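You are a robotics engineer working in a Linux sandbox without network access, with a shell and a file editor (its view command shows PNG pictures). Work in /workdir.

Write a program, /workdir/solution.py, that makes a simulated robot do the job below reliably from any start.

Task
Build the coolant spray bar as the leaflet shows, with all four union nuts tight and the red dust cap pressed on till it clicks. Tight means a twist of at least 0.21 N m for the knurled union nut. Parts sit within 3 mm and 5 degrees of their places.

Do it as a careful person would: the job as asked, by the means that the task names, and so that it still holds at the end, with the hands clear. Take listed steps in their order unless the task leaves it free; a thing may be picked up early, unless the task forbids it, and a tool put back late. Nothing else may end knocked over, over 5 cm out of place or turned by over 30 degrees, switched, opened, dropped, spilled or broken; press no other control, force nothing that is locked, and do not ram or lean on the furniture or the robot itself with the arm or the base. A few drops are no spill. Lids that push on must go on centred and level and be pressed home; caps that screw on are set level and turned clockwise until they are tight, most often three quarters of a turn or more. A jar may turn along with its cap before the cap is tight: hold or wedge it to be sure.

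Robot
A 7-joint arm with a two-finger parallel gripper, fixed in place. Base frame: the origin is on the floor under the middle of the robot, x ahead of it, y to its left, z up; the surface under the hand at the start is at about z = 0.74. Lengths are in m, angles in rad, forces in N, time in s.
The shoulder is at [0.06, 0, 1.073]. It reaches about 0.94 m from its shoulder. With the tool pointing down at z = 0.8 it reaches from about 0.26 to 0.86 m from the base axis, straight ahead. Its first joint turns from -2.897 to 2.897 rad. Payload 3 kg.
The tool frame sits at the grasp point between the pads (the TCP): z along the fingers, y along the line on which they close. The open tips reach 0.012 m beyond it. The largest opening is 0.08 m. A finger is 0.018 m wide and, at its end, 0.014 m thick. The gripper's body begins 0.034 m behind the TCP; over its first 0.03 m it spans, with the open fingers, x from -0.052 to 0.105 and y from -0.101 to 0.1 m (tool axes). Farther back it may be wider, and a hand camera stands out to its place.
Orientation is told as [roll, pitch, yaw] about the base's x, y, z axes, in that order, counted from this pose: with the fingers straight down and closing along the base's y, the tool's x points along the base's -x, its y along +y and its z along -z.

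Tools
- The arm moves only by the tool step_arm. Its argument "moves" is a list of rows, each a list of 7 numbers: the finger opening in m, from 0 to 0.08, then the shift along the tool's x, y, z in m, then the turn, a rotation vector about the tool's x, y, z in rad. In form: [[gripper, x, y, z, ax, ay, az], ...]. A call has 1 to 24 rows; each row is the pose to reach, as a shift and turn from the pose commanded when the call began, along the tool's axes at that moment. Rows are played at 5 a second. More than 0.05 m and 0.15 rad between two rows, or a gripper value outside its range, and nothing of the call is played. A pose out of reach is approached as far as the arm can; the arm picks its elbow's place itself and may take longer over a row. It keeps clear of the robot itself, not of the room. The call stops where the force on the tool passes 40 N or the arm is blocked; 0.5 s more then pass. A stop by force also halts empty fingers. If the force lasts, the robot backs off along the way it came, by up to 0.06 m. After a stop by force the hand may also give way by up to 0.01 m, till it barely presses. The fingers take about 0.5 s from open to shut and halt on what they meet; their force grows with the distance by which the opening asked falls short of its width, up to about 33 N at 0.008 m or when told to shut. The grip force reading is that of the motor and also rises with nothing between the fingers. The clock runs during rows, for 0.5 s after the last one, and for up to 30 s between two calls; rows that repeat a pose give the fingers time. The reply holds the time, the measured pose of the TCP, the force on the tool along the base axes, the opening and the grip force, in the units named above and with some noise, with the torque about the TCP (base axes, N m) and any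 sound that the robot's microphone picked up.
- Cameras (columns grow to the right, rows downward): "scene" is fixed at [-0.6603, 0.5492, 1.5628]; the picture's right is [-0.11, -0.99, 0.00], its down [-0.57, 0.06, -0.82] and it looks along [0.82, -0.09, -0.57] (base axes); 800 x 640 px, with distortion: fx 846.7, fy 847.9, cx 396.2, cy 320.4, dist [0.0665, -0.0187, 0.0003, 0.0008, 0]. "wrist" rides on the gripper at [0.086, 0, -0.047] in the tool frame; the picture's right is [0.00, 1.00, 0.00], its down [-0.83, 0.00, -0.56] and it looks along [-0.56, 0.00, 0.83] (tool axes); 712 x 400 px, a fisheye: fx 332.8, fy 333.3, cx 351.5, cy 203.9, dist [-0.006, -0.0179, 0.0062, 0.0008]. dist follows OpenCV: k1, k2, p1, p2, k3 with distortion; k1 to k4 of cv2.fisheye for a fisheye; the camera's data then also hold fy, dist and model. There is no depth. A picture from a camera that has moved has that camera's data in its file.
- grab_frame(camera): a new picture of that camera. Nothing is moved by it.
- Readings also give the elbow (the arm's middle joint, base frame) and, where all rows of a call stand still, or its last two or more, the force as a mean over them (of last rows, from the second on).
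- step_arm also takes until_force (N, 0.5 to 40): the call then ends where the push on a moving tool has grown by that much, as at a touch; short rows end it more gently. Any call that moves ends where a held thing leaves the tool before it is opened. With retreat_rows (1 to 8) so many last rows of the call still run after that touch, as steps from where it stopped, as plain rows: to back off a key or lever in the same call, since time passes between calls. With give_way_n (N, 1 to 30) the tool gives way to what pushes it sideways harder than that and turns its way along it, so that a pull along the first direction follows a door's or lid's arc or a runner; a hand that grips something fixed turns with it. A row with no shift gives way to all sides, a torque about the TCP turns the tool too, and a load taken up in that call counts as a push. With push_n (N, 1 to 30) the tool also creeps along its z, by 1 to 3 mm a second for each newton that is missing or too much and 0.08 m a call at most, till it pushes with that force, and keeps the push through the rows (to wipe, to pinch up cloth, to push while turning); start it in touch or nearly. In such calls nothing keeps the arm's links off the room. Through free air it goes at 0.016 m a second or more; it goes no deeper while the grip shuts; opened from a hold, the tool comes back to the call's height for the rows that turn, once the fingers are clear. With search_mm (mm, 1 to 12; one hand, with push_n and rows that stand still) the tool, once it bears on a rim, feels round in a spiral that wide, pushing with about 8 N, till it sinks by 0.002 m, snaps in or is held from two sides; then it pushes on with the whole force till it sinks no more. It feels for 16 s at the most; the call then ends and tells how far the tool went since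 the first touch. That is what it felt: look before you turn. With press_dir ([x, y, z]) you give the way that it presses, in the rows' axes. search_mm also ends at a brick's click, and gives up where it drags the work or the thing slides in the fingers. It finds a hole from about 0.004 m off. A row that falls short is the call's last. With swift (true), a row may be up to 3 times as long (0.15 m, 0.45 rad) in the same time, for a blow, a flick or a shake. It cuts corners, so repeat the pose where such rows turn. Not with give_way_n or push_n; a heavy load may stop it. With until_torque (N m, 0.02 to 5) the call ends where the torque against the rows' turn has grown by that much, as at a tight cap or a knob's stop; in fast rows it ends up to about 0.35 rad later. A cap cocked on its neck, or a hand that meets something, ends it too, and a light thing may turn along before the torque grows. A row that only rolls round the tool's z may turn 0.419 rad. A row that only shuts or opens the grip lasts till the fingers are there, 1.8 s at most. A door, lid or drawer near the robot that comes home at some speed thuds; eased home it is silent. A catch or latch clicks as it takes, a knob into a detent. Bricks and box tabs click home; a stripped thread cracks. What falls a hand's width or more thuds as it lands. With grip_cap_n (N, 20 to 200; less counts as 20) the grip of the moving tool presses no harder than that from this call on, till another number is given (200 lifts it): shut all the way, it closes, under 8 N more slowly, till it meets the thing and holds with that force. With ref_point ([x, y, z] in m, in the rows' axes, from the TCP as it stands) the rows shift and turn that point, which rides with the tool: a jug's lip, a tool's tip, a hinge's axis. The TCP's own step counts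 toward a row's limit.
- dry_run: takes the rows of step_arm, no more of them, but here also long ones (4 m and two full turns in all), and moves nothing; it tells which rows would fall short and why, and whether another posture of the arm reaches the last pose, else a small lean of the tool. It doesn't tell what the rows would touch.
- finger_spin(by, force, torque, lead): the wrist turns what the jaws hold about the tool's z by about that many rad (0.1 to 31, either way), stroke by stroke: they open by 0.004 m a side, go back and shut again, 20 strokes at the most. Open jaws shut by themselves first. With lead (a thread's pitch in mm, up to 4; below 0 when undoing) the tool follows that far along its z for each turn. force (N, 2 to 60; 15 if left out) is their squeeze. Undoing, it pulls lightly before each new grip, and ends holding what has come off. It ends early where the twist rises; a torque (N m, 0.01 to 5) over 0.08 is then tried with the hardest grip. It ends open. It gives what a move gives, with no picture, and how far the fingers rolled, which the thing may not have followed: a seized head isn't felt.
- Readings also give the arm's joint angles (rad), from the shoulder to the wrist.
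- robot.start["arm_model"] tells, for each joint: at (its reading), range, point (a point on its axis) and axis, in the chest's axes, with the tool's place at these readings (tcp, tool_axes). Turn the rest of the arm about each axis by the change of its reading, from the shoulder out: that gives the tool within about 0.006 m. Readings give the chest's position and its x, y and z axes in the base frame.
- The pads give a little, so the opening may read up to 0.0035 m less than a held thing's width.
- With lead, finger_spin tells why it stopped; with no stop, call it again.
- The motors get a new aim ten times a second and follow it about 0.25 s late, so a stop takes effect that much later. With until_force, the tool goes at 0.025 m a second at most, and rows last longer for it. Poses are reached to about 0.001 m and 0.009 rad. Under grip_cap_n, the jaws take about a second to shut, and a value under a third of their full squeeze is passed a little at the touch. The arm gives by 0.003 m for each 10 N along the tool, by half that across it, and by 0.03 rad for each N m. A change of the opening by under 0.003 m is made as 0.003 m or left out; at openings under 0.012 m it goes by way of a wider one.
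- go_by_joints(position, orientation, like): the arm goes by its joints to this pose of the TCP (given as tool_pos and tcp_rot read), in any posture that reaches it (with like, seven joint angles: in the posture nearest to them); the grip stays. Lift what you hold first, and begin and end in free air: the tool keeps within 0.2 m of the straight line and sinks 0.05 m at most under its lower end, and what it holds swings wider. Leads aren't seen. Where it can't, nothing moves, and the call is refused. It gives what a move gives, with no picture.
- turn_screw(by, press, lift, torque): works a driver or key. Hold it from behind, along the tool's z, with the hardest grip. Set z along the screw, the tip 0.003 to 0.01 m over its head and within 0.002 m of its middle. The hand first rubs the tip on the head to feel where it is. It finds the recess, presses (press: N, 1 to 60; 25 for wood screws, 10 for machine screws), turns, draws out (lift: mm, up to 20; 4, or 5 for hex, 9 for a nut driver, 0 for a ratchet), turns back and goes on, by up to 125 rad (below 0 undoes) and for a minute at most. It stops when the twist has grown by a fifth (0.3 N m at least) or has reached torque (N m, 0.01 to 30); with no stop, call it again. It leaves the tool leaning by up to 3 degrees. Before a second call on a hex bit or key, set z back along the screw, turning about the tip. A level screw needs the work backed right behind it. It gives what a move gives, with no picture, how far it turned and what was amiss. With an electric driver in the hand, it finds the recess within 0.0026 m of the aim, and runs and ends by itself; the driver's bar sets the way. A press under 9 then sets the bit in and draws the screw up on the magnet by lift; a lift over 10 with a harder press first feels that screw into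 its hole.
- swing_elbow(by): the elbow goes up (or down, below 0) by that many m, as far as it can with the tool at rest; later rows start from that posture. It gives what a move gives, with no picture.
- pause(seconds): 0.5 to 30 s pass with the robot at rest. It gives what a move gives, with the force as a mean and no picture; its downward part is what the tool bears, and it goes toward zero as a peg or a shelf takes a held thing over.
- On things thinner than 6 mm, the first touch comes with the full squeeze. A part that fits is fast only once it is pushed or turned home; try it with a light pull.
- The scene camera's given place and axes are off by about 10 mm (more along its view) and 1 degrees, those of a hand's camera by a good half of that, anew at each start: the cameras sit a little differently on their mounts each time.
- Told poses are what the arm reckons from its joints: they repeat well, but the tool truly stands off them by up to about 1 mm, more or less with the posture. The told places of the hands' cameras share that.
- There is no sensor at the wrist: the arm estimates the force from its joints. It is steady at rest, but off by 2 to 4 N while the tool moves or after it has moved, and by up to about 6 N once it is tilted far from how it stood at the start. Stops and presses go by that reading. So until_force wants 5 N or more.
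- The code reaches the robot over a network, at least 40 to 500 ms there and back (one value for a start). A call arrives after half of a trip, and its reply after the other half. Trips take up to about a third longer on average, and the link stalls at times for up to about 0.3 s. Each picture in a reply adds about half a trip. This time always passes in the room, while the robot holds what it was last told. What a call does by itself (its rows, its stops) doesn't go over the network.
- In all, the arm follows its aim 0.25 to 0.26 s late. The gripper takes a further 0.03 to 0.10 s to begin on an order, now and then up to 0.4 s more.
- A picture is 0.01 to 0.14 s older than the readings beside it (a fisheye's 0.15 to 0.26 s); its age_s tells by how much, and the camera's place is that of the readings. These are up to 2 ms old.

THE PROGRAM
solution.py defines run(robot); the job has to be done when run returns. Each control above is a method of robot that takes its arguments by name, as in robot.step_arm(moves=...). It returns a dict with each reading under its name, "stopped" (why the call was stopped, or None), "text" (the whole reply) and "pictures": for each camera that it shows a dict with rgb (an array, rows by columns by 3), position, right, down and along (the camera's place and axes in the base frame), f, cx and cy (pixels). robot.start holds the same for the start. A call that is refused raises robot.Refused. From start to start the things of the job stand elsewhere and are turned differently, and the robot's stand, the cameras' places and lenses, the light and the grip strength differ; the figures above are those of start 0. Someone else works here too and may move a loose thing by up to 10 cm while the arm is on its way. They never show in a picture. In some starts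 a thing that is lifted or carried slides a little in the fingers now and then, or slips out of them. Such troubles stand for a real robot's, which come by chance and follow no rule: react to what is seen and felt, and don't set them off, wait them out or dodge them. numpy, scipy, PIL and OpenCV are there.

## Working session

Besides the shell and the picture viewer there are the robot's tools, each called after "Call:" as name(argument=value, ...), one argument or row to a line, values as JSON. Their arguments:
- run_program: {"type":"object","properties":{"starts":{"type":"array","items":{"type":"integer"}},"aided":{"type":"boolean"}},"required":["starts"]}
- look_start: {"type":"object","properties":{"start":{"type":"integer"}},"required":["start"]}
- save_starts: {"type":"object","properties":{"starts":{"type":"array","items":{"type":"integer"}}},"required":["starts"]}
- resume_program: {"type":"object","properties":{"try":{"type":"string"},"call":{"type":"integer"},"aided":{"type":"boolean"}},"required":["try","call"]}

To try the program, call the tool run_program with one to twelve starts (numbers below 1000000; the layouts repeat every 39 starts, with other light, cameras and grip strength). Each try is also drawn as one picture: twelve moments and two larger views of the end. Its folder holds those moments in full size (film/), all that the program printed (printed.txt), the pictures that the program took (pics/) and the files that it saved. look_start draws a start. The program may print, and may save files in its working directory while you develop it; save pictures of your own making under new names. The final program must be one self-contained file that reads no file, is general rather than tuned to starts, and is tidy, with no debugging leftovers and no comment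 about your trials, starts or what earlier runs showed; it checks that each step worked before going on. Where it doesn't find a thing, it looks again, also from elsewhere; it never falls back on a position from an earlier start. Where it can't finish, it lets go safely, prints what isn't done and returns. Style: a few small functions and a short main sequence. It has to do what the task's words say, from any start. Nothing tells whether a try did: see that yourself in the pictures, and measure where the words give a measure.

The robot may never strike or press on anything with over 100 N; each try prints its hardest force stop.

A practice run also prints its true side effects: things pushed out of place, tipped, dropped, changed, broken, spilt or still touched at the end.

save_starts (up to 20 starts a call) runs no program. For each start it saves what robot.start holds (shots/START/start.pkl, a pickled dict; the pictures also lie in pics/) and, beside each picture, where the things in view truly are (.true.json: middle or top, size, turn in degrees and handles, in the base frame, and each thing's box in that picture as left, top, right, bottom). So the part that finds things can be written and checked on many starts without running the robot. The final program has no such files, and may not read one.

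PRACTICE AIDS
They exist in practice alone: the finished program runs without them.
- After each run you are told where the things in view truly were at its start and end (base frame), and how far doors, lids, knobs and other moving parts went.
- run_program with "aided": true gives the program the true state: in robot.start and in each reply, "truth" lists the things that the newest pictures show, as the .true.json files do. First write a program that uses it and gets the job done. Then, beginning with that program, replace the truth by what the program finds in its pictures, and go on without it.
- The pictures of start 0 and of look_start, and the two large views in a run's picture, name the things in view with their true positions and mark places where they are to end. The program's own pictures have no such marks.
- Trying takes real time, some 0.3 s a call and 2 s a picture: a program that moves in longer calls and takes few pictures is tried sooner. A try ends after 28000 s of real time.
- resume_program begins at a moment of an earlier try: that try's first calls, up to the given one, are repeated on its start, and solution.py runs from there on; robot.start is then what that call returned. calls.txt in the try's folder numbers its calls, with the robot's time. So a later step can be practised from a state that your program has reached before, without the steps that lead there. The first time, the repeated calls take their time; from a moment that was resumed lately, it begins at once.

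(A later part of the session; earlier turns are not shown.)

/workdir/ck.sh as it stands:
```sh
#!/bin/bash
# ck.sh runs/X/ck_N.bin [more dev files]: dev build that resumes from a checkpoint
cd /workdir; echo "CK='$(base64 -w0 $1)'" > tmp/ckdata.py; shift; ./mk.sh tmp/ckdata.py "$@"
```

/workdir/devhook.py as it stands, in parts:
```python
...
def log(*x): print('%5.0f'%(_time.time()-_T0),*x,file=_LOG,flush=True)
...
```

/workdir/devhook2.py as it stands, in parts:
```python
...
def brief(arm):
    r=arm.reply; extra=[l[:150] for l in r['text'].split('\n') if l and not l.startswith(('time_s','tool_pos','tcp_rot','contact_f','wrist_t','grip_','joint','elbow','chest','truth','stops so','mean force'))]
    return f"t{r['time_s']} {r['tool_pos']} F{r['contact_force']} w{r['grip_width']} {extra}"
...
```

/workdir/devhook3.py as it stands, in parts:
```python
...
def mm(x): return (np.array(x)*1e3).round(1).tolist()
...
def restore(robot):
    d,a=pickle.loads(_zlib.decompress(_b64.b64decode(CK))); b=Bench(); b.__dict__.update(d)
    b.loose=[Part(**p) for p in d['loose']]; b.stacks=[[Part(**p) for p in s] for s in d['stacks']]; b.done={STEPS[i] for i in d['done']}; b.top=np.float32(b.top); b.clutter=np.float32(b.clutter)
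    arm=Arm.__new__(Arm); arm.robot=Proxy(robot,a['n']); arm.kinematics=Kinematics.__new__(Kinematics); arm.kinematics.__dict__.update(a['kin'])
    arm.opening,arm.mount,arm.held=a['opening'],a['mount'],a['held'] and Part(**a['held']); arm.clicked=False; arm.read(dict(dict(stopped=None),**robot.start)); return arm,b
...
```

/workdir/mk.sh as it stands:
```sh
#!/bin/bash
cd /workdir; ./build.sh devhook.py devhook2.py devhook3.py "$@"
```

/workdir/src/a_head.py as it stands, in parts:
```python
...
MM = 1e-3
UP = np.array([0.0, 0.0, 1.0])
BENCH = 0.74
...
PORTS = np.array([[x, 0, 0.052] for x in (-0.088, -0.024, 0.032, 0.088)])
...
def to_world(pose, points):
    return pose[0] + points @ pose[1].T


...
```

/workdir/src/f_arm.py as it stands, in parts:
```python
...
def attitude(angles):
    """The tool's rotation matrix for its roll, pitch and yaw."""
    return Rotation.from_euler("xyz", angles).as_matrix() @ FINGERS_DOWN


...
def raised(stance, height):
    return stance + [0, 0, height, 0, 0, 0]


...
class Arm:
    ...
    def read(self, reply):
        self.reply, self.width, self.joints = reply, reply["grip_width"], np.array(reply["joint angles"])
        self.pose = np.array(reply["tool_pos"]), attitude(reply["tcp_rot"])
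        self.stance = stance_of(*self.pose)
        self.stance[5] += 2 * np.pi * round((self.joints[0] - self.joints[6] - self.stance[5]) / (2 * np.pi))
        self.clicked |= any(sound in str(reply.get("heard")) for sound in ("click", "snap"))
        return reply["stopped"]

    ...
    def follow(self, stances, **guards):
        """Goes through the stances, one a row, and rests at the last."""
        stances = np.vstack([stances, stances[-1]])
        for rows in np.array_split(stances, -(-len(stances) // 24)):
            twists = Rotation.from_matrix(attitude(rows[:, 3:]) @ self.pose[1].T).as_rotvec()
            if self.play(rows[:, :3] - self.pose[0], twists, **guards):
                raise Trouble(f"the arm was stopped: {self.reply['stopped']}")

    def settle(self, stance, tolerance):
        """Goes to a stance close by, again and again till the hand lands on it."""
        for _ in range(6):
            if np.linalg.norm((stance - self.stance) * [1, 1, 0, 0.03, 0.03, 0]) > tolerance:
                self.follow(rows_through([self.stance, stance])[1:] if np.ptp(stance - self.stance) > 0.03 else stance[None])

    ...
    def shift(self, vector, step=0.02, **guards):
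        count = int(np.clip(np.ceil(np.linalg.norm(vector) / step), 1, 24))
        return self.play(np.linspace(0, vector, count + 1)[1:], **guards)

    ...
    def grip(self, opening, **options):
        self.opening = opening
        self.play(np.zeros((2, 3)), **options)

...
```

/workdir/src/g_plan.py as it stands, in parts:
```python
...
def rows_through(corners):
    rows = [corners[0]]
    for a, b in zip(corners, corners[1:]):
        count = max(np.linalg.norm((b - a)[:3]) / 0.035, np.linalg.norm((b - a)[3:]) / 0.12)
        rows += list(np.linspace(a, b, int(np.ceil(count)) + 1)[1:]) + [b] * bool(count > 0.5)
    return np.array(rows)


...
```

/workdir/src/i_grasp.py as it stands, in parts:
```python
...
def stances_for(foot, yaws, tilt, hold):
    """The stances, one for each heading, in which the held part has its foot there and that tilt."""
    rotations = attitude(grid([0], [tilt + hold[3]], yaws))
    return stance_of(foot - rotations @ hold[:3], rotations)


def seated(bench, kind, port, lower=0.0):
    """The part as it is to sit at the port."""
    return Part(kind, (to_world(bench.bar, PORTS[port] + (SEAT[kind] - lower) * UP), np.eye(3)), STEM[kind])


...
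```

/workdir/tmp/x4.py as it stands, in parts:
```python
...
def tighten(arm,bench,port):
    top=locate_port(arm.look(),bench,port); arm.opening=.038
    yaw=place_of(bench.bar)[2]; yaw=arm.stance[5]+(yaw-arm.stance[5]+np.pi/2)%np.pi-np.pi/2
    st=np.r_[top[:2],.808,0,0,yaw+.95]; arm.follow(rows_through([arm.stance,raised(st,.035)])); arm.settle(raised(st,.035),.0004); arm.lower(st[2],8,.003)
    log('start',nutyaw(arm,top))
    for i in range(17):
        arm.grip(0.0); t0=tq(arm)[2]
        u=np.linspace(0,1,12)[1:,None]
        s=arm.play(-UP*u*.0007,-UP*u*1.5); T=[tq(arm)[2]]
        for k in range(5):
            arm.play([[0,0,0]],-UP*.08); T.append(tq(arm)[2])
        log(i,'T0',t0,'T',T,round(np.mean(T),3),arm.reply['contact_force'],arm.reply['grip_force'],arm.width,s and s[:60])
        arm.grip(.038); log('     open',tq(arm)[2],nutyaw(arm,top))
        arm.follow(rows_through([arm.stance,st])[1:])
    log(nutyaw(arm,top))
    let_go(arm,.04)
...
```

Call:
resume_program(
  try="runs/023_start13",
  call=596,
  aided=true,
)

```text
start 13: the program ran to its end; ended at 1173 s after 205 calls; force stops 0; side effects: none; picture: runs/027_start13/film.png
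truly, at the start (base frame, m): spray bar body middle [0.561, 0.578, 0.766], turned 31.0 degrees; white check valve middle [0.208, 0.69, 0.748], turned -67.0 degrees; steel hose tail middle [0.236, 0.655, 0.761], turned 93.0 degrees; blue strainer middle [0.378, 0.537, 0.751], turned -103.0 degrees; brass spray jet middle [0.458, 0.587, 0.747], turned -116.0 degrees; blue strainer middle [0.265, 0.746, 0.756], turned 88.0 degrees; brass spray jet middle [0.449, 0.675, 0.767], turned -84.0 degrees; blue strainer middle [0.346, 0.564, 0.751], turned -84.0 degrees; brass spray jet middle [0.275, 0.622, 0.747], turned -176.0 degrees; knurled union nut middle [0.688, 0.399, 0.769], turned -22.0 degrees; knurled union nut middle [0.747, 0.342, 0.769], turned 122.0 degrees; knurled union nut middle [0.813, 0.462, 0.769], turned -31.0 degrees; knurled union nut middle [0.803, 0.295, 0.769], turned 23.0 degrees; red dust cap middle [0.853, 0.284, 0.767], turned 152.0 degrees
truly, at the end (base frame, m): spray bar body middle [0.547, 0.536, 0.766], turned 7.0 degrees; white check valve middle [0.459, 0.525, 0.79], turned 162.0 degrees; steel hose tail middle [0.459, 0.525, 0.819], turned 80.0 degrees; blue strainer middle [0.523, 0.533, 0.79], turned -98.0 degrees; brass spray jet middle [0.634, 0.547, 0.812], turned -26.0 degrees; blue strainer middle [0.634, 0.547, 0.79], turned 103.0 degrees; brass spray jet middle [0.523, 0.533, 0.81], turned -96.0 degrees; blue strainer middle [0.578, 0.54, 0.79], turned -15.0 degrees; knurled union nut middle [0.747, 0.342, 0.769], turned 122.0 degrees; knurled union nut middle [0.803, 0.295, 0.769], turned 23.0 degrees; black parts board middle [0.361, 0.715, 0.749], turned -45.0 degrees; spray bar leaflet middle [0.781, 0.707, 0.873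], turned -45.0 degrees; black parts board middle [0.788, 0.317, 0.749], turned -68.0 degrees
```

```bash
cd /workdir; cat runs/027_start13/log.txt | sed -e 's/, /,/g' -e 's/\.0\b//g' | cut -c7-80 | head -70
```

```text
3 0 ([633,547,810],0,-29) ([634,547,810],3,-28) 0.0106 0.1
3 1 ([634,547,810],0,-28) ([634,547,810],3,-27) 0.0106 0
3 2 ([633,547,810],0,-27) ([634,547,810],3,-26) 0.0106 0.1
3 3 ([633,547,810],0,-26) ([634,547,810],2,-26) 0.0106 0
3 4 ([633,547,810],0,-23) ([634,547,810],3,-24) 0.0106 0.1
3 5 ([633,547,810],0,-24) ([634,547,810],1,-23) 0.0106 0
3 6 ([634,547,810],0,-23) ([634,547,810],1,-23) 0.0106 0
3 7 ([634,547,810],0,-23) ([634,547,810],3,-23) 0.0106 0
3 8 ([633,547,810],0,-23) ([634,547,810],3,-23) 0.0106 0
last ([634,547,812],20,-27)
2 0 ([578,540,810],0,-63) ([578,540,810],2,-66) 0.0103 0
2 1 ([578,540,810],0,-66) ([578,540,810],2,-66) 0.0106 0.1
2 2 ([578,540,810],0,-66) ([578,540,810],2,-68) 0.0106 0.1
2 3 ([578,540,810],0,-68) ([578,540,810],3,-67) 0.0106 0
2 4 ([578,540,810],0,-68) ([578,540,810],3,-67) 0.0106 0.1
2 5 ([578,540,810],0,-67) ([579,540,810],2,-68) 0.0106 0
2 6 ([578,540,810],0,-68) ([578,540,810],2,-68) 0.0106 0.1
2 7 ([578,540,810],0,-167) ([578,540,810],2,-165) 0.0106 0
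2 8 ([578,540,810],0,-161) ([579,540,810],2,-160) 0.0106 0
2 9 ([578,540,810],0,-160) ([578,540,810],3,-160) 0.0106 0
2 10 ([578,540,810],0,-161) ([578,540,810],3,-160) 0.0106 0
2 11 ([578,540,810],0,-160) ([579,540,810],1,-160) 0.0106 0
2 12 ([578,540,810],0,-160) ([578,540,810],3,-160) 0.0106 0.1
2 13 ([578,540,810],0,-162) ([578,540,810],3,-162) 0.0106 0
2 14 ([578,540,810],0,-162) ([578,540,810],1,-162) 0.0106 0.1
2 15 ([578,540,810],0,-162) ([578,540,810],3,-162) 0.0106 0.1
2 16 ([578,540,810],0,-150) ([579,540,810],1,-153) 0.0103 0
2 17 ([578,540,810],0,-153) ([578,540,810],1,-156) 0.0103 0.2
last ([586,530,811],59,-150)
1 0 ([522,533,810],0,-99) ([523,534,810],2,-97) 0.0106 0.1
1 1 ([523,533,810],0,-98) ([523,533,810],1,-97) 0.0106 0.1
1 2 ([523,533,810],0,-97) ([523,533,810],2,-97) 0.0106 0.1
1 3 ([523,533,810],0,-97) ([523,533,810],2,-96) 0.0106 0
1 4 ([523,533,810],0,-96) ([523,533,810],2,-95) 0.0106 0
1 5 ([523,533,810],0,-95) ([523,533,810],2,-95) 0.0106 0.1
1 6 ([522,533,810],0,-95) ([523,534,810],1,-96) 0.0106 0.1
1 7 ([523,533,810],0,-96) ([523,533,810],2,-96) 0.0106 0.1
1 8 ([523,533,810],0,-96) ([523,533,810],1,-96) 0.0106 0.1
1 9 ([523,533,810],0,-96) ([523,533,810],1,-96) 0.0106 0
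1 10 ([523,533,810],0,-96) ([523,533,810],0,-96) 0.0106 0
1 11 ([523,533,810],0,-96) ([523,533,810],1,-95) 0.0106 0
1 12 ([523,533,810],0,-95) ([523,533,810],2,-94) 0.0106 0.1
1 13 ([523,533,810],0,-95) ([523,533,810],1,-95) 0.0106 0
1 14 ([523,533,810],0,-95) ([523,533,810],1,-95) 0.0106 0.1
1 15 ([523,533,810],0,-95) ([523,533,810],2,-95) 0.0106 0
1 16 ([523,533,810],0,-95) ([523,533,810],1,-96) 0.0106 0.1
1 17 ([523,533,810],0,-96) ([523,533,810],2,-96) 0.0106 0
1 18 ([523,533,810],0,-96) ([523,533,810],2,-95) 0.0106 0
1 19 ([523,533,810],0,-95) ([523,533,810],2,-96) 0.0106 0
last ([523,533,810],0,-96)
end 1173
```

```bash
cd /workdir; cat > tmp/x6.py <<'E'
def tj(arm,near,name='jet'):
    r=arm.robot.grab_frame(camera='wrist'); T=[t for t in r['truth'] if name in t['name'] and np.linalg.norm(np.subtract(t['centre'],near)[:2])<.02]
    return T and (mm(T[0]['centre']),T[0]['tilt'],T[0]['yaw'])
def jit(arm,near,what):
    o=[]
    for k in range(7):
        arm.read(arm.robot.pause(seconds=.5)); s=tj(arm,near); o.append(s and (s[1],int(s[2]),round(arm.width*1e3,1)))
    log(what,arm.reply['grip_force'],o,s and s[0])
def main(robot):
    arm,bench=restore(robot); arm.opening=0.0; arm.robot.n=596
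    base=arm.stance.copy(); near=to_world(bench.bar,PORTS[3])
    jit(arm,near,'seat'); arm.shift(UP*.01); jit(arm,near,'air')
    arm.grip(0.0,grip_cap_n=20); jit(arm,near,'air20')
    arm.shift(-UP*(arm.stance[2]-base[2]-.0005),.002); jit(arm,near,'seat20')
    arm.grip(.0186); jit(arm,near,'free')
    arm.grip(0.0); jit(arm,near,'regrip20')
    r=arm.robot.finger_spin(by=.1,force=3); arm.read(r); log(r['text'][-500:],tj(arm,near))
    arm.opening=.0186
    st=stances_for(seated(bench,'jet',3).pose[0]+[-.0008,.0002,0],[base[5]],0,np.array([0,0,.0215,0]))[0]
    arm.follow(rows_through([arm.stance,raised(arm.stance,.04),raised(st,.04)])); arm.settle(raised(st,.04),.0004); arm.shift(-UP*(arm.stance[2]-st[2]),.008)
    arm.grip(0.0); jit(arm,near,'vert20'); arm.grip(0.0,grip_cap_n=200);  jit(arm,near,'vert33'); arm.shift(UP*.01); jit(arm,near,'vertair33')
E
./ck.sh runs/023_start13/ck_552.bin tmp/x6.py
```

```text
1660 solution.py
```

Call:
resume_program(
  try="runs/023_start13",
  call=596,
  aided=true,
)

```text
start 13: the program ran to its end; ended at 1131 s after 144 calls; force stops 0; side effects: none; picture: runs/028_start13/film.png
truly, at the start (base frame, m): spray bar body middle [0.561, 0.578, 0.766], turned 31.0 degrees; white check valve middle [0.208, 0.69, 0.748], turned -67.0 degrees; steel hose tail middle [0.236, 0.655, 0.761], turned 93.0 degrees; blue strainer middle [0.378, 0.537, 0.751], turned -103.0 degrees; brass spray jet middle [0.458, 0.587, 0.747], turned -116.0 degrees; blue strainer middle [0.265, 0.746, 0.756], turned 88.0 degrees; brass spray jet middle [0.449, 0.675, 0.767], turned -84.0 degrees; blue strainer middle [0.346, 0.564, 0.751], turned -84.0 degrees; brass spray jet middle [0.275, 0.622, 0.747], turned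 -176.0 degrees; knurled union nut middle [0.688, 0.399, 0.769], turned -22.0 degrees; knurled union nut middle [0.747, 0.342, 0.769], turned 122.0 degrees; knurled union nut middle [0.813, 0.462, 0.769], turned -31.0 degrees; knurled union nut middle [0.803, 0.295, 0.769], turned 23.0 degrees; red dust cap middle [0.853, 0.284, 0.767], turned 152.0 degrees
truly, at the end (base frame, m): spray bar body middle [0.546, 0.536, 0.766], turned 7.0 degrees; white check valve middle [0.459, 0.525, 0.79], turned 161.0 degrees; steel hose tail middle [0.459, 0.525, 0.819], turned 79.0 degrees; blue strainer middle [0.522, 0.533, 0.79], turned -104.0 degrees; brass spray jet middle [0.54, 0.685, 0.748], turned 75.0 degrees; blue strainer middle [0.633, 0.547, 0.79], turned 61.0 degrees; brass spray jet middle [0.522, 0.533, 0.81], turned -100.0 degrees; blue strainer middle [0.578, 0.54, 0.79], turned -10.0 degrees; brass spray jet middle [0.578, 0.54, 0.81], turned -63.0 degrees; knurled union nut middle [0.688, 0.399, 0.769], turned -22.0 degrees; knurled union nut middle [0.747, 0.342, 0.769], turned 122.0 degrees; knurled union nut middle [0.813, 0.462, 0.769], turned -31.0 degrees; knurled union nut middle [0.803, 0.295, 0.769], turned 23.0 degrees; red dust cap middle [0.853, 0.284, 0.767], turned 152.0 degrees; spray bar leaflet middle [0.781, 0.707, 0.873], turned -45.0 degrees; black parts board middle [0.788, 0.317, 0.749], turned -68.0 degrees
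```

```bash
cd /workdir; cat runs/028_start13/log.txt | sed -e 's/, /,/g' -e 's/\.0\b//g' | cut -c1-250 | head -70
```

```text
   26 seat 33.7 [(4,-28,10.6),(4,-28,10.6),(4,-28,10.6),(4,-28,10.6),(4,-28,10.6),(4,-28,10.6),(4,-28,10.6)] [634,546,810]
   44 air 33.5 [(4,-28,10.6),(4,-28,10.6),(4,-28,10.6),(4,-28,10.6),(4,-28,10.6),(4,-28,10.6),(4,-28,10.6)] [634,546,820]
   63 air20 21.4 [(4,-28,10.8),(4,-28,10.8),(4,-28,10.8),(4,-28,10.8),(4,-27,10.8),(4,-27,10.8),(4,-27,10.8)] [634,546,820]
   86 seat20 21.1 [(4,-27,10.8),(4,-27,10.8),(4,-27,10.8),(4,-27,10.8),(4,-27,10.8),(4,-27,10.8),(4,-27,10.8)] [634,546,811]
  102 free 0 [[],[],[],[],[],[],[]] []
  117 regrip20 0 [[],[],[],[],[],[],[]] []
  119   > t1090.2 [0.6408,0.5364,0.8207] F[1.2,0.7,-1.4] w0 ['fingers rolled: 0','strokes: 0','stopped: the jaws are shut,and hold nothing']
  120 time_s: 1090.2
tool_pos: [0.6408,0.5364,0.8207]
tcp_rot: [0,-0.866,2.094]
contact_force: [1.2,0.7,-1.4]
mean force: [1.07,0.94,-1.47]
wrist_torque: [0.02,0.12,0.12]
grip_width: 0
grip_force: 0
joint angles: [0.459,1.183,0.23,0.977,0.749,1.101,-1.939]
elbow: [0.3409,0.1601,1.1181]
chest position: [0.0001,-0.0001,1.0731]
chest axes: [[1,0,0],[0,1,0],[0,0,1]]
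fingers rolled: 0
strokes: 0
stopped: the jaws are shut,and hold nothing []
  143 vert20 27 [[],[],[],[],[],[],[]] []
  158 vert33 26.5 [[],[],[],[],[],[],[]] []
  173 vertair33 26.5 [[],[],[],[],[],[],[]] []
  173 end 1130.9
```

```bash
cd /workdir; cat > tmp/x6.py <<'E'
def tj(arm,near,name='jet'):
    r=arm.robot.grab_frame(camera='wrist'); T=[t for t in r['truth'] if name in t['name'] and np.linalg.norm(np.subtract(t['centre'],near)[:2])<.02]
    return T and (mm(T[0]['centre']),T[0]['tilt'],T[0]['yaw'])
def main(robot):
    arm,bench=restore(robot); arm.opening=0.0; arm.robot.n=596
    base=arm.stance.copy(); arm.shift(UP*.005); log(tj(arm,to_world(bench.bar,PORTS[3]))); arm.grip(.0186)
    for port in (3,2,1):
        near=to_world(bench.bar,PORTS[port]); st=base.copy(); st[:3]+=near-to_world(bench.bar,PORTS[3])
        arm.follow(rows_through([arm.stance,raised(arm.stance,.04),raised(st,.04)])); arm.settle(raised(st,.04),.0004); arm.shift(-UP*(arm.stance[2]-st[2]),.008)
        for k in range(12):
            s=tj(arm,near)
            if not s or s[1]>3: break
            arm.follow(st[None]); arm.grip(0.0); arm.shift(UP*.005); a=tj(arm,near); arm.grip(.0186); log(port,k,s,a)
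        log('last',tj(arm,near))
E
./ck.sh runs/023_start13/ck_552.bin tmp/x6.py
```

```text
1653 solution.py
```

Call:
resume_program(
  try="runs/023_start13",
  call=596,
  aided=true,
)

```text
start 13: the program ran to its end; ended at 1054 s after 28 calls; force stops 0; side effects: none; picture: runs/029_start13/film.png
truly, at the start (base frame, m): spray bar body middle [0.561, 0.578, 0.766], turned 31.0 degrees; white check valve middle [0.208, 0.69, 0.748], turned -67.0 degrees; steel hose tail middle [0.236, 0.655, 0.761], turned 93.0 degrees; blue strainer middle [0.378, 0.537, 0.751], turned -103.0 degrees; brass spray jet middle [0.458, 0.587, 0.747], turned -116.0 degrees; blue strainer middle [0.265, 0.746, 0.756], turned 88.0 degrees; brass spray jet middle [0.449, 0.675, 0.767], turned -84.0 degrees; blue strainer middle [0.346, 0.564, 0.751], turned -84.0 degrees; brass spray jet middle [0.275, 0.622, 0.747], turned -176.0 degrees; knurled union nut middle [0.688, 0.399, 0.769], turned -22.0 degrees; knurled union nut middle [0.747, 0.342, 0.769], turned 122.0 degrees; knurled union nut middle [0.813, 0.462, 0.769], turned -31.0 degrees; knurled union nut middle [0.803, 0.295, 0.769], turned 23.0 degrees; red dust cap middle [0.853, 0.284, 0.767], turned 152.0 degrees
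truly, at the end (base frame, m): spray bar body middle [0.546, 0.536, 0.766], turned 7.0 degrees; white check valve middle [0.459, 0.525, 0.79], turned 161.0 degrees; steel hose tail middle [0.459, 0.525, 0.819], turned 79.0 degrees; blue strainer middle [0.522, 0.533, 0.79], turned -89.0 degrees; brass spray jet middle [0.599, 0.483, 0.748], turned -92.0 degrees; blue strainer middle [0.633, 0.547, 0.79], turned 85.0 degrees; brass spray jet middle [0.526, 0.526, 0.807], turned -150.0 degrees; blue strainer middle [0.578, 0.54, 0.79], turned -12.0 degrees; brass spray jet middle [0.577, 0.54, 0.812], turned -57.0 degrees; knurled union nut middle [0.747, 0.342, 0.769], turned 122.0 degrees; knurled union nut middle [0.803, 0.295, 0.769], turned 23.0 degrees; black parts board middle [0.361, 0.715, 0.749], turned -45.0 degrees; spray bar leaflet middle [0.781, 0.707, 0.873], turned -45.0 degrees; black parts board middle [0.788, 0.317, 0.749], turned -68.0 degrees
```

```bash
cd /workdir; cat runs/029_start13/log.txt | sed -e 's/, /,/g' -e 's/\.0\b//g' | cut -c7-250 | head -70
```

```text
([634,546,815],4,-28)
last []
2 0 ([578,540,810],0,-63) ([578,540,814],2,-66)
last ([578,540,812],20,-57)
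1 0 ([522,533,810],0,-100) ([523,533,815],2,-97)
last ([526,526,807],94,-150)
end 1054
```

```bash
cd /workdir; cat > tmp/x6.py <<'E'
def tj(arm,near):
    r=arm.robot.grab_frame(camera='wrist'); T=[t for t in r['truth'] if ('jet' in t['name'] or 'tail' in t['name']) and np.linalg.norm(np.subtract(t['centre'],near)[:2])<.02]
    return T and (mm(T[0]['centre']),T[0]['tilt'],T[0]['yaw'])
def main(robot):
    arm,bench=restore(robot); arm.opening=0.0; arm.robot.n=596
    base=arm.stance.copy(); arm.shift(-UP*.0015); log(tj(arm,to_world(bench.bar,PORTS[3])),brief(arm)); arm.grip(.0186)
    for port in (3,2,1,0):
        near=to_world(bench.bar,PORTS[port]); kind='jet' if port else 'tail'
        st=stances_for(seated(bench,kind,port).pose[0]+[-.0008,.0002,0],[base[5]],0,np.array([0,0,.0215 if port else .027,0]))[0]
        arm.follow(rows_through([arm.stance,raised(arm.stance,.04),raised(st,.04)])); arm.settle(raised(st,.04),.0004)
        for k in range(9):
            s=tj(arm,near)
            if not s or s[1]>3: break
            if not k: arm.shift(-UP*(arm.stance[2]-st[2]),.008)
            arm.follow(st[None]); arm.grip(0.0); arm.shift(UP*(.001,.0025,.005)[k//3]); a=tj(arm,near); arm.grip(.0186); log(port,k,s,a)
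        log('last',tj(arm,near))
E
./ck.sh runs/023_start13/ck_552.bin tmp/x6.py
```

```text
1655 solution.py
```

Call:
resume_program(
  try="runs/023_start13",
  call=596,
  aided=true,
)

```text
start 13: the program ran to its end; ended at 1197 s after 209 calls; force stops 0; side effects: none; picture: runs/030_start13/film.png
truly, at the start (base frame, m): spray bar body middle [0.561, 0.578, 0.766], turned 31.0 degrees; white check valve middle [0.208, 0.69, 0.748], turned -67.0 degrees; steel hose tail middle [0.236, 0.655, 0.761], turned 93.0 degrees; blue strainer middle [0.378, 0.537, 0.751], turned -103.0 degrees; brass spray jet middle [0.458, 0.587, 0.747], turned -116.0 degrees; blue strainer middle [0.265, 0.746, 0.756], turned 88.0 degrees; brass spray jet middle [0.449, 0.675, 0.767], turned -84.0 degrees; blue strainer middle [0.346, 0.564, 0.751], turned -84.0 degrees; brass spray jet middle [0.275, 0.622, 0.747], turned -176.0 degrees; knurled union nut middle [0.688, 0.399, 0.769], turned -22.0 degrees; knurled union nut middle [0.747, 0.342, 0.769], turned 122.0 degrees; knurled union nut middle [0.813, 0.462, 0.769], turned -31.0 degrees; knurled union nut middle [0.803, 0.295, 0.769], turned 23.0 degrees; red dust cap middle [0.853, 0.284, 0.767], turned 152.0 degrees
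truly, at the end (base frame, m): spray bar body middle [0.546, 0.536, 0.766], turned 7.0 degrees; white check valve middle [0.459, 0.525, 0.79], turned 155.0 degrees; steel hose tail middle [0.459, 0.525, 0.819], turned 85.0 degrees; blue strainer middle [0.522, 0.533, 0.79], turned -108.0 degrees; blue strainer middle [0.633, 0.547, 0.79], turned 92.0 degrees; brass spray jet middle [0.525, 0.527, 0.813], turned -73.0 degrees; blue strainer middle [0.577, 0.54, 0.79], turned 18.0 degrees; brass spray jet middle [0.554, 0.57, 0.762], turned 46.0 degrees; black parts board middle [0.361, 0.715, 0.749], turned -45.0 degrees; spray bar leaflet middle [0.781, 0.707, 0.873], turned -45.0 degrees; black parts board middle [0.788, 0.317, 0.749], turned -68.0 degrees
```

```bash
cd /workdir; cat runs/030_start13/log.txt | sed -e 's/, /,/g' -e 's/\.0\b//g' | cut -c7-250 | head -70
```

```text
([635,546,810],4,-28) t1031 [0.641,0.5366,0.8199] F[0.1,-0.5,2.3] w0.0106 []
3 0 ([634,546,810],0,-30) ([634,546,811],0,-30)
3 1 ([633,547,810],0,-28) ([633,547,811],0,-28)
3 2 ([633,547,810],0,-28) ([634,546,811],0,-28)
3 3 ([633,547,810],0,-28) ([633,547,812],0,-28)
3 4 ([633,547,810],0,-28) ([634,546,812],0,-28)
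3 5 ([634,546,810],0,-28) ([633,546,812],0,-28)
3 6 ([633,547,810],0,-28) ([633,547,814],0,-28)
3 7 ([633,547,810],0,-28) ([633,546,815],0,-28)
3 8 ([633,547,810],0,-28) ([634,547,815],1,-28)
last ([633,546,810],0,-27)
2 0 ([578,540,810],0,-63) ([579,539,810],3,-63)
2 1 ([578,540,810],0,-63) ([577,540,811],0,-63)
2 2 ([577,540,810],0,-63) ([578,539,811],1,-63)
last ([575,552,806],116,39)
1 0 ([522,533,810],0,-99) ([522,533,810],1,-99)
1 1 ([522,533,810],0,-99) ([522,533,811],0,-99)
1 2 ([522,533,810],0,-99) ([522,533,811],1,-98)
1 3 ([522,533,810],0,-97) ([522,533,812],0,-97)
1 4 ([522,533,810],0,-97) ([522,534,813],1,-97)
1 5 ([523,533,810],0,-97) ([523,533,813],1,-96)
1 6 ([523,533,810],0,-96) ([522,532,815],1,-96)
1 7 ([526,529,813],0,-78) ([525,527,816],1,-75)
1 8 ([525,528,813],0,-75) ([525,527,818],1,-73)
last ([525,527,813],0,-73)
0 0 ([459,525,819],0,80) ([458,525,820],1,81)
0 1 ([458,525,819],0,81) ([459,525,820],0,83)
0 2 ([459,525,819],0,83) ([458,525,820],0,83)
0 3 ([458,525,819],0,83) ([459,525,822],0,84)
0 4 ([459,525,819],0,84) ([459,525,821],0,84)
0 5 ([459,525,819],0,84) ([458,525,821],0,85)
0 6 ([458,525,819],0,85) ([459,525,823],0,85)
0 7 ([458,525,819],0,85) ([459,525,824],0,85)
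0 8 ([458,525,819],0,85) ([458,525,824],0,85)
last ([459,525,819],0,85)
end 1197.2
```

```bash
cd /workdir
cat > tmp/x6.py <<'E'
def tj(arm,near):
    r=arm.robot.grab_frame(camera='wrist'); T=[t for t in r['truth'] if ('jet' in t['name'] or 'tail' in t['name']) and np.linalg.norm(np.subtract(t['centre'],near)[:2])<.02]
    return T and (mm(T[0]['centre']),T[0]['tilt'],T[0]['yaw'])
def main(robot):
    arm,bench=restore(robot); arm.opening=0.0; arm.robot.n=596
    base=arm.stance.copy(); arm.shift(-UP*.0015); arm.grip(.0186)
    def stn(port,x,z): return stances_for(seated(bench,'jet',port).pose[0]+[-.0008,.0002,0],[base[5]],0,np.array([x*MM,0,z*MM,0]))[0]
    def go(st): arm.follow(rows_through([arm.stance,raised(arm.stance,.04),raised(st,.04)])); arm.settle(raised(st,.04),.0004); arm.shift(-UP*(arm.stance[2]-st[2]),.008)
    for port,x in((3,5.5),(2,-5.5),(1,5.5)):
        near=to_world(bench.bar,PORTS[port]); st=stn(port,x,21.5); go(st); o=[]
        for k in range(12):
            s=tj(arm,near)
            if not s or s[1]>3 or s[0][2]>811: break
            arm.follow(st[None]); arm.grip(0.0); arm.shift(UP*.005); o.append((round(arm.width*1e3,1),s[2])); arm.grip(.0186)
        log(port,x,o,'last',tj(arm,near))
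    go(stn(0,0,27)); o=[]
    for x in (0,1,2,3,4,5,6,7,8,9,-1,-2,-3,-4,-6,-8):
        arm.settle(stn(0,x,27),.0003); arm.grip(0.0); o.append((x,round(arm.width*1e3,1))); arm.grip(.0186)
    log(o,tj(arm,to_world(bench.bar,PORTS[0])))
E
./ck.sh runs/023_start13/ck_552.bin tmp/x6.py
```

```text
1658 solution.py
```

Call:
resume_program(
  try="runs/023_start13",
  call=596,
  aided=true,
)

```text
start 13: the program ran to its end; ended at 1272 s after 247 calls; force stops 0; side effects: none; picture: runs/031_start13/film.png
truly, at the start (base frame, m): spray bar body middle [0.561, 0.578, 0.766], turned 31.0 degrees; white check valve middle [0.208, 0.69, 0.748], turned -67.0 degrees; steel hose tail middle [0.236, 0.655, 0.761], turned 93.0 degrees; blue strainer middle [0.378, 0.537, 0.751], turned -103.0 degrees; brass spray jet middle [0.458, 0.587, 0.747], turned -116.0 degrees; blue strainer middle [0.265, 0.746, 0.756], turned 88.0 degrees; brass spray jet middle [0.449, 0.675, 0.767], turned -84.0 degrees; blue strainer middle [0.346, 0.564, 0.751], turned -84.0 degrees; brass spray jet middle [0.275, 0.622, 0.747], turned -176.0 degrees; knurled union nut middle [0.688, 0.399, 0.769], turned -22.0 degrees; knurled union nut middle [0.747, 0.342, 0.769], turned 122.0 degrees; knurled union nut middle [0.813, 0.462, 0.769], turned -31.0 degrees; knurled union nut middle [0.803, 0.295, 0.769], turned 23.0 degrees; red dust cap middle [0.853, 0.284, 0.767], turned 152.0 degrees
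truly, at the end (base frame, m): spray bar body middle [0.546, 0.536, 0.766], turned 7.0 degrees; white check valve middle [0.459, 0.525, 0.79], turned 157.0 degrees; steel hose tail middle [0.459, 0.526, 0.819], turned 86.0 degrees; blue strainer middle [0.522, 0.533, 0.79], turned -108.0 degrees; blue strainer middle [0.633, 0.547, 0.79], turned 78.0 degrees; brass spray jet middle [0.524, 0.409, 0.752], turned -49.0 degrees; blue strainer middle [0.578, 0.54, 0.79], turned -16.0 degrees; brass spray jet middle [0.577, 0.54, 0.812], turned -152.0 degrees; black parts board middle [0.361, 0.715, 0.749], turned -45.0 degrees; spray bar leaflet middle [0.781, 0.707, 0.873], turned -45.0 degrees; black parts board middle [0.788, 0.317, 0.749], turned -68.0 degrees
```

```bash
cd /workdir; cat runs/031_start13/log.txt | sed -e 's/, /,/g' -e 's/\.0\b//g' | cut -c7-350 | head -70
```

```text
3 5.5 [(10.9,-17),(10.9,-18),(10.9,-18),(10.9,-18),(10.9,-18),(10.9,-18),(10.9,-18),(10.9,-18),(10.9,-18),(10.8,-18),(11.1,-19),(11.1,-32)] last ([633,547,810],0,-31)
2 -5.5 [(10.9,-63),(11.1,-71),(10.9,-71),(11.1,-71),(11.1,-71),(10.9,-175),(10.9,-175),(10.8,-174),(10.8,-176),(11.1,-176)] last ([577,540,812],18,-153)
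1 5.5 [(11.1,-99)] last ([522,533,812],16,-97)
[(0,11.2),(1,11.2),(2,11.2),(3,11.1),(4,11.1),(5,11.2),(6,11.2),(7,11.1),(8,11.1),(9,11.1),(-1,11.2),(-2,11.2),(-3,11.2),(-4,11.2),(-6,11.2),(-8,11.1)] ([459,526,819],0,86)
end 1271.4
```

```bash
cd /workdir
cat > tmp/x6.py <<'E'
def tj(arm,near):
    r=arm.robot.grab_frame(camera='wrist'); T=[t for t in r['truth'] if ('jet' in t['name'] or 'tail' in t['name']) and np.linalg.norm(np.subtract(t['centre'],near)[:2])<.02]
    return T and (mm(T[0]['centre']),T[0]['tilt'],T[0]['yaw'])
def main(robot):
    arm,bench=restore(robot); arm.opening=0.0; arm.robot.n=596
    base=arm.stance.copy(); arm.shift(-UP*.0015); arm.grip(.0186)
    def stn(port,x,z): return stances_for(seated(bench,'jet',port).pose[0]+[-.0008,.0002,0],[base[5]],0,np.array([x*MM,0,z*MM,0]))[0]
    def go(st): arm.follow(rows_through([arm.stance,raised(arm.stance,.04),raised(st,.04)])); arm.settle(raised(st,.04),.0004); arm.shift(-UP*(arm.stance[2]-st[2]),.008)
    for port,x in((3,5.5),(2,-5.5),(1,5.5)):
        near=to_world(bench.bar,PORTS[port]); st=stn(port,x,21.5); go(st); o=[]
        for k in range(16):
            s=tj(arm,near)
            if not s or s[1]>3 or s[0][2]>811: break
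            arm.follow(st[None]); arm.grip(0.0); arm.shift(UP*.005); w=arm.width; arm.grip(.012); a=tj(arm,near); o.append((round(w*1e3,1),s[2],'>',round(arm.width*1e3,1),arm.reply['grip_force'],a and (a[0][2]-800,a[1]))); arm.grip(.0186)
        log(port,x,o,'last',tj(arm,near))
E
./ck.sh runs/023_start13/ck_552.bin tmp/x6.py
```

```text
1654 solution.py
```

Call:
resume_program(
  try="runs/023_start13",
  call=596,
  aided=true,
)

```text
start 13: the program ran to its end; ended at 1176 s after 164 calls; force stops 0; side effects: none; picture: runs/032_start13/film.png
truly, at the start (base frame, m): spray bar body middle [0.561, 0.578, 0.766], turned 31.0 degrees; white check valve middle [0.208, 0.69, 0.748], turned -67.0 degrees; steel hose tail middle [0.236, 0.655, 0.761], turned 93.0 degrees; blue strainer middle [0.378, 0.537, 0.751], turned -103.0 degrees; brass spray jet middle [0.458, 0.587, 0.747], turned -116.0 degrees; blue strainer middle [0.265, 0.746, 0.756], turned 88.0 degrees; brass spray jet middle [0.449, 0.675, 0.767], turned -84.0 degrees; blue strainer middle [0.346, 0.564, 0.751], turned -84.0 degrees; brass spray jet middle [0.275, 0.622, 0.747], turned -176.0 degrees; knurled union nut middle [0.688, 0.399, 0.769], turned -22.0 degrees; knurled union nut middle [0.747, 0.342, 0.769], turned 122.0 degrees; knurled union nut middle [0.813, 0.462, 0.769], turned -31.0 degrees; knurled union nut middle [0.803, 0.295, 0.769], turned 23.0 degrees; red dust cap middle [0.853, 0.284, 0.767], turned 152.0 degrees
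truly, at the end (base frame, m): spray bar body middle [0.546, 0.536, 0.766], turned 7.0 degrees; white check valve middle [0.459, 0.525, 0.79], turned 164.0 degrees; steel hose tail middle [0.459, 0.525, 0.819], turned 81.0 degrees; blue strainer middle [0.522, 0.533, 0.79], turned -104.0 degrees; brass spray jet middle [0.633, 0.548, 0.812], turned -23.0 degrees; blue strainer middle [0.633, 0.547, 0.79], turned 103.0 degrees; brass spray jet middle [0.573, 0.462, 0.748], turned -119.0 degrees; blue strainer middle [0.578, 0.54, 0.79], turned -48.0 degrees; brass spray jet middle [0.578, 0.54, 0.81], turned -85.0 degrees; knurled union nut middle [0.688, 0.399, 0.769], turned -22.0 degrees; knurled union nut middle [0.747, 0.342, 0.769], turned 122.0 degrees; knurled union nut middle [0.803, 0.295, 0.769], turned 23.0 degrees; black parts board middle [0.361, 0.715, 0.749], turned -45.0 degrees; spray bar leaflet middle [0.781, 0.707, 0.873], turned -45.0 degrees; black parts board middle [0.788, 0.317, 0.749], turned -68.0 degrees
```

```bash
cd /workdir; cat runs/032_start13/log.txt | sed -e 's/, /,/g' -e 's/\.0\b//g' -e "s/,'>',/>/g" | cut -c7-750 | head -70
```

```text
3 5.5 [(10.9,-17>11.8,0,(12,30))] last ([633,548,812],31,-22)
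2 -5.5 [(10.8,-63>11.8,0.1,(10,0)),(10.8,-65>11.8,0.8,(10,0)),(10.8,-65>11.8,0.3,(10,0)),(10.8,-65>11.8,0,(10,0)),(10.8,-65>11.8,0.2,(10,0)),(11.1,-65>12.2,0.1,(10,0)),(11.1,-93>12.2,0,(10,0)),(11.1,-97>12.2,0.1,(10,0)),(11.1,-96>12.2,0,(10,0)),(11.1,-96>12.2,0,(10,0)),(11.1,-95>12.2,0,(10,0)),(11.1,-95>12.2,0,(10,0)),(11.1,-95>12.2,0,(10,0)),(11.1,-94>12.2,0.1,(10,0)),(11.1,-95>12.2,0,(10,0)),(10.9,-95>12,0.1,(10,0))] last ([578,540,810],0,-85)
1 5.5 [(10.8,-99>11.8,0.9,(10,0)),(11.1,-99>12.2,0.1,(10,0)),(10.9,-99>12,0,(10,0)),(10.9,-99>11.8,0.1,[])] last []
end 1175.7
```

```bash
cd /workdir; cat > tmp/x6.py <<'E'
def tj(arm,near):
    r=arm.robot.grab_frame(camera='wrist'); T=[t for t in r['truth'] if ('jet' in t['name'] or 'tail' in t['name']) and np.linalg.norm(np.subtract(t['centre'],near)[:2])<.02]
    return T and (mm(T[0]['centre']),T[0]['tilt'],T[0]['yaw'])
def main(robot):
    arm,bench=restore(robot); arm.opening=0.0; arm.robot.n=596
    base=arm.stance.copy(); arm.shift(-UP*.0015); arm.grip(.0186)
    def stn(p,x,z): return stances_for(p+[-.0008,.0002,0],[base[5]],0,np.array([x*MM,0,z*MM,0]))[0]
    def go(st):
        a=arm.stance.copy(); a[2]=.86; b=st.copy(); b[2]=.86
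        arm.follow(rows_through([arm.stance,a,b])); arm.settle(b,.0004); arm.shift(-UP*(arm.stance[2]-st[2]),.008)
    for port,spot in((3,[.5,.40]),(2,[.42,.40]),(1,[.5,.30])):
        go(stn(seated(bench,'jet',port).pose[0],3,21.5)); arm.grip(0.0)
        near=np.r_[spot,BENCH+.001]; st=stn(near,3,21.5); go(st); arm.grip(.0186); o=[]; st[2]-=.001
        for k in range(25):
            s=tj(arm,near)
            if not s or s[1]>3: break
            arm.follow(st[None]); arm.grip(0.0); arm.shift(UP*.0015); o.append((round(arm.width*1e3,1),s[0][0]%10,s[0][1]%10,s[2])); arm.grip(.0186)
        log(port,o,'last',tj(arm,near))
E
./ck.sh runs/023_start13/ck_552.bin tmp/x6.py
```

```text
1657 solution.py
```

Call:
resume_program(
  try="runs/023_start13",
  call=596,
  aided=true,
)

```text
start 13: the program ran to its end; ended at 1420 s after 421 calls; force stops 0; side effects: none; picture: runs/033_start13/film.png
truly, at the start (base frame, m): spray bar body middle [0.561, 0.578, 0.766], turned 31.0 degrees; white check valve middle [0.208, 0.69, 0.748], turned -67.0 degrees; steel hose tail middle [0.236, 0.655, 0.761], turned 93.0 degrees; blue strainer middle [0.378, 0.537, 0.751], turned -103.0 degrees; brass spray jet middle [0.458, 0.587, 0.747], turned -116.0 degrees; blue strainer middle [0.265, 0.746, 0.756], turned 88.0 degrees; brass spray jet middle [0.449, 0.675, 0.767], turned -84.0 degrees; blue strainer middle [0.346, 0.564, 0.751], turned -84.0 degrees; brass spray jet middle [0.275, 0.622, 0.747], turned -176.0 degrees; knurled union nut middle [0.688, 0.399, 0.769], turned -22.0 degrees; knurled union nut middle [0.747, 0.342, 0.769], turned 122.0 degrees; knurled union nut middle [0.813, 0.462, 0.769], turned -31.0 degrees; knurled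 union nut middle [0.803, 0.295, 0.769], turned 23.0 degrees; red dust cap middle [0.853, 0.284, 0.767], turned 152.0 degrees
truly, at the end (base frame, m): spray bar body middle [0.546, 0.536, 0.766], turned 7.0 degrees; white check valve middle [0.459, 0.525, 0.79], turned 161.0 degrees; steel hose tail middle [0.459, 0.525, 0.819], turned 79.0 degrees; blue strainer middle [0.522, 0.533, 0.79], turned -104.0 degrees; brass spray jet middle [0.498, 0.401, 0.752], turned -23.0 degrees; blue strainer middle [0.633, 0.547, 0.79], turned 86.0 degrees; brass spray jet middle [0.499, 0.3, 0.752], turned -95.0 degrees; blue strainer middle [0.578, 0.54, 0.79], turned -10.0 degrees; brass spray jet middle [0.418, 0.401, 0.752], turned -71.0 degrees; knurled union nut middle [0.688, 0.399, 0.769], turned -22.0 degrees; knurled union nut middle [0.747, 0.342, 0.769], turned 122.0 degrees; knurled union nut middle [0.813, 0.462, 0.769], turned -31.0 degrees; knurled union nut middle [0.803, 0.295, 0.769], turned 23.0 degrees; red dust cap middle [0.853, 0.284, 0.767], turned 152.0 degrees; black parts board middle [0.788, 0.317, 0.749], turned -68.0 degrees; black parts board middle [0.361, 0.715, 0.749], turned -45.0 degrees
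```

```bash
cd /workdir; cat runs/033_start13/log.txt | sed -e 's/, /,/g' -e 's/\.0\b//g' -e "s/,'>',/>/g" | cut -c7-750 | head -70
```

```text
3 [(10.9,8,1,-17),(10.8,8,1,-17),(10.9,8,1,-17),(10.9,8,0,-18),(10.6,8,0,-18),(10.6,8,1,-18),(10.9,8,1,-18),(10.9,7,0,-18),(10.9,9,1,-21),(10.9,8,0,-21),(10.9,8,1,-21),(10.9,9,0,-21),(10.9,8,0,-22),(11.1,8,0,-22),(10.9,8,0,-22),(10.9,8,0,-22),(10.9,8,0,-22),(10.9,8,0,-22),(10.9,8,0,-22),(10.9,8,0,-22),(10.9,8,1,-22),(10.9,9,1,-22),(10.9,8,0,-22),(10.9,8,1,-22),(10.9,8,1,-22)] last ([498,401,752],0,-23)
2 [(10.6,8,1,-64),(10.9,8,0,-64),(10.9,8,1,-67),(10.9,8,1,-67),(10.9,8,1,-67),(10.9,8,0,-67),(10.9,8,1,-67),(11.1,8,1,-67),(10.9,8,1,-68),(10.9,8,1,-68),(10.9,7,1,-69),(10.9,8,1,-69),(10.9,8,1,-69),(10.9,7,1,-69),(10.9,8,1,-70),(10.9,8,1,-70),(10.9,8,1,-70),(11.1,8,1,-70),(10.9,8,1,-70),(11.1,8,0,-70),(10.9,8,0,-70),(10.9,9,0,-70),(10.9,8,0,-70),(10.9,8,0,-70),(10.9,8,1,-71)] last ([418,401,752],0,-71)
1 [(11.1,8,0,-98),(11.1,8,0,-98),(10.9,8,0,-98),(10.9,8,0,-98),(10.9,9,0,-98),(11.1,8,0,-98),(10.9,9,0,-97),(10.9,8,0,-97),(10.9,8,0,-97),(10.9,9,0,-98),(10.9,9,0,-98),(10.9,8,0,-98),(11.1,8,0,-98),(10.9,8,0,-98),(10.9,8,0,-97),(10.9,9,0,-97),(10.9,8,0,-97),(10.9,9,0,-96),(10.9,8,0,-96),(10.9,9,1,-96),(10.9,8,0,-95),(10.9,9,0,-95),(10.9,9,0,-95),(10.9,8,0,-95),(10.9,9,0,-95)] last ([499,300,752],0,-95)
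end 1420
```

```bash
cd /workdir
cat > tmp/x6.py <<'E'
DS=[-1.2]
def tj(arm,near):
    r=arm.robot.grab_frame(camera='wrist'); T=[t for t in r['truth'] if ('jet' in t['name'] or 'tail' in t['name']) and np.linalg.norm(np.subtract(t['centre'],near)[:2])<.02]
    return T and (mm(T[0]['centre']),T[0]['tilt'],T[0]['yaw'])
def main(robot):
    arm,bench=restore(robot); arm.opening=0.0; arm.robot.n=596; rng=np.random.default_rng()
    base=arm.stance.copy(); arm.shift(-UP*.0015); arm.grip(.0186)
    def stn(p,x,z): return stances_for(p+[-.0008,.0002,0],[base[5]],0,np.array([x*MM,0,z*MM,0]))[0]
    def go(st):
        a=arm.stance.copy(); a[2]=.86; b=st.copy(); b[2]=.86
        arm.follow(rows_through([arm.stance,a,b])); arm.settle(b,.0004); arm.shift(-UP*(arm.stance[2]-st[2]),.008)
    for port in(3,2,1):
        near=seated(bench,'jet',port).pose[0]; st=stn(near,0,21.5); go(st); o=[]
        for k in range(30):
            s=tj(arm,near)
            if k: o[-1]+=(s and s[2]-y,)
            if not s or s[1]>3 or s[0][2]>811: break
            y=s[2]; arm.follow(st[None]); arm.grip(0.0); z=arm.stance[2]; lean=rng.uniform(-3,3); d=DS[k%len(DS)]
            e=st.copy(); e[4]=np.radians(lean); e[:3]=near+[-.0008,.0002,0]-attitude(e[3:])@[0,0,.0215]; e[:2]+=rng.uniform(-.0005,.0005,2); e[2]=z+.0025
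            arm.follow(e[None]); e[2]=z+d*MM; arm.follow(np.linspace(arm.stance,e,3)[1:])
            o.append((round(lean),round((arm.stance[2]-z)*1e3,1),round(arm.reply['contact_force'][2]))); arm.grip(.0186)
        log(port,o,'last',tj(arm,near))
E
./ck.sh runs/023_start13/ck_552.bin tmp/x6.py
```

```text
1661 solution.py
```

Call:
resume_program(
  try="runs/023_start13",
  call=596,
  aided=true,
)

```text
start 13: the program ran to its end; ended at 1207 s after 182 calls; force stops 0; side effects: none; picture: runs/034_start13/film.png
truly, at the start (base frame, m): spray bar body middle [0.561, 0.578, 0.766], turned 31.0 degrees; white check valve middle [0.208, 0.69, 0.748], turned -67.0 degrees; steel hose tail middle [0.236, 0.655, 0.761], turned 93.0 degrees; blue strainer middle [0.378, 0.537, 0.751], turned -103.0 degrees; brass spray jet middle [0.458, 0.587, 0.747], turned -116.0 degrees; blue strainer middle [0.265, 0.746, 0.756], turned 88.0 degrees; brass spray jet middle [0.449, 0.675, 0.767], turned -84.0 degrees; blue strainer middle [0.346, 0.564, 0.751], turned -84.0 degrees; brass spray jet middle [0.275, 0.622, 0.747], turned -176.0 degrees; knurled union nut middle [0.688, 0.399, 0.769], turned -22.0 degrees; knurled union nut middle [0.747, 0.342, 0.769], turned 122.0 degrees; knurled union nut middle [0.813, 0.462, 0.769], turned -31.0 degrees; knurled union nut middle [0.803, 0.295, 0.769], turned 23.0 degrees; red dust cap middle [0.853, 0.284, 0.767], turned 152.0 degrees
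truly, at the end (base frame, m): spray bar body middle [0.546, 0.536, 0.766], turned 7.0 degrees; white check valve middle [0.459, 0.525, 0.79], turned 161.0 degrees; steel hose tail middle [0.459, 0.525, 0.819], turned 80.0 degrees; blue strainer middle [0.522, 0.533, 0.79], turned -117.0 degrees; brass spray jet middle [0.633, 0.547, 0.812], turned -5.0 degrees; blue strainer middle [0.633, 0.547, 0.79], turned 103.0 degrees; brass spray jet middle [0.522, 0.532, 0.812], turned -122.0 degrees; blue strainer middle [0.578, 0.54, 0.79], turned 8.0 degrees; brass spray jet middle [0.578, 0.54, 0.81], turned -72.0 degrees; knurled union nut middle [0.688, 0.399, 0.769], turned -22.0 degrees; knurled union nut middle [0.747, 0.342, 0.769], turned 122.0 degrees; knurled union nut middle [0.803, 0.295, 0.769], turned 23.0 degrees; black parts board middle [0.361, 0.715, 0.749], turned -45.0 degrees; spray bar leaflet middle [0.781, 0.707, 0.873], turned -45.0 degrees; black parts board middle [0.788, 0.317, 0.749], turned -68.0 degrees
```

```bash
cd /workdir; cat runs/034_start13/log.txt | sed -e 's/, /,/g' -e 's/\.0\b//g' -e "s/,'>',/>/g" | cut -c7-750 | head -70
```

```text
3 [(1,np.float64(0.1),3,0),(1,np.float64(-0.8),1,10)] last ([632,547,812],20,-7)
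2 [(-2,np.float64(0.5),3,-1),(0,np.float64(0),1,-5),(0,np.float64(-0.3),-1,0),(-1,np.float64(0),3,-1),(-2,np.float64(-0.1),2,-1),(-1,np.float64(-0.2),2,0),(0,np.float64(-0.6),1,0),(2,np.float64(-0.4),3,0),(-1,np.float64(-0.3),3,0),(1,np.float64(-0.3),3,0),(1,np.float64(0.1),4,-1),(1,np.float64(0),3,-1),(0,np.float64(-0.3),2,0),(0,np.float64(0.3),3,1),(-3,np.float64(0),2,0),(1,np.float64(0.1),4,-1),(1,np.float64(0.1),3,1),(0,np.float64(-0.2),1,0),(0,np.float64(-0.5),-1,0),(-1,np.float64(-0.2),0,1),(1,np.float64(-0.2),2,7)] last ([578,542,811],11,-64)
1 [(1,np.float64(-0.9),0,4),(1,np.float64(-0.1),2,1),(-1,np.float64(-0.4),2,-28)] last ([522,532,812],32,-122)
end 1206.9
```

```bash
cd /workdir
python3 - <<'E'
s=open('tmp/x6.py').read()
s=s.replace("DS=[-1.2]","DS=[0.0]").replace("21.5","19.7").replace(".0215",".0197").replace("round((arm.stance[2]-z)*1e3,1),round(arm.reply['contact_force'][2]))); arm.grip(.0186)","round(arm.width*1e3))); arm.grip(.014); arm.grip(.0186)")
open('tmp/x6.py','w').write(s)
E
./ck.sh runs/023_start13/ck_552.bin tmp/x6.py
```

```text
1661 solution.py
```

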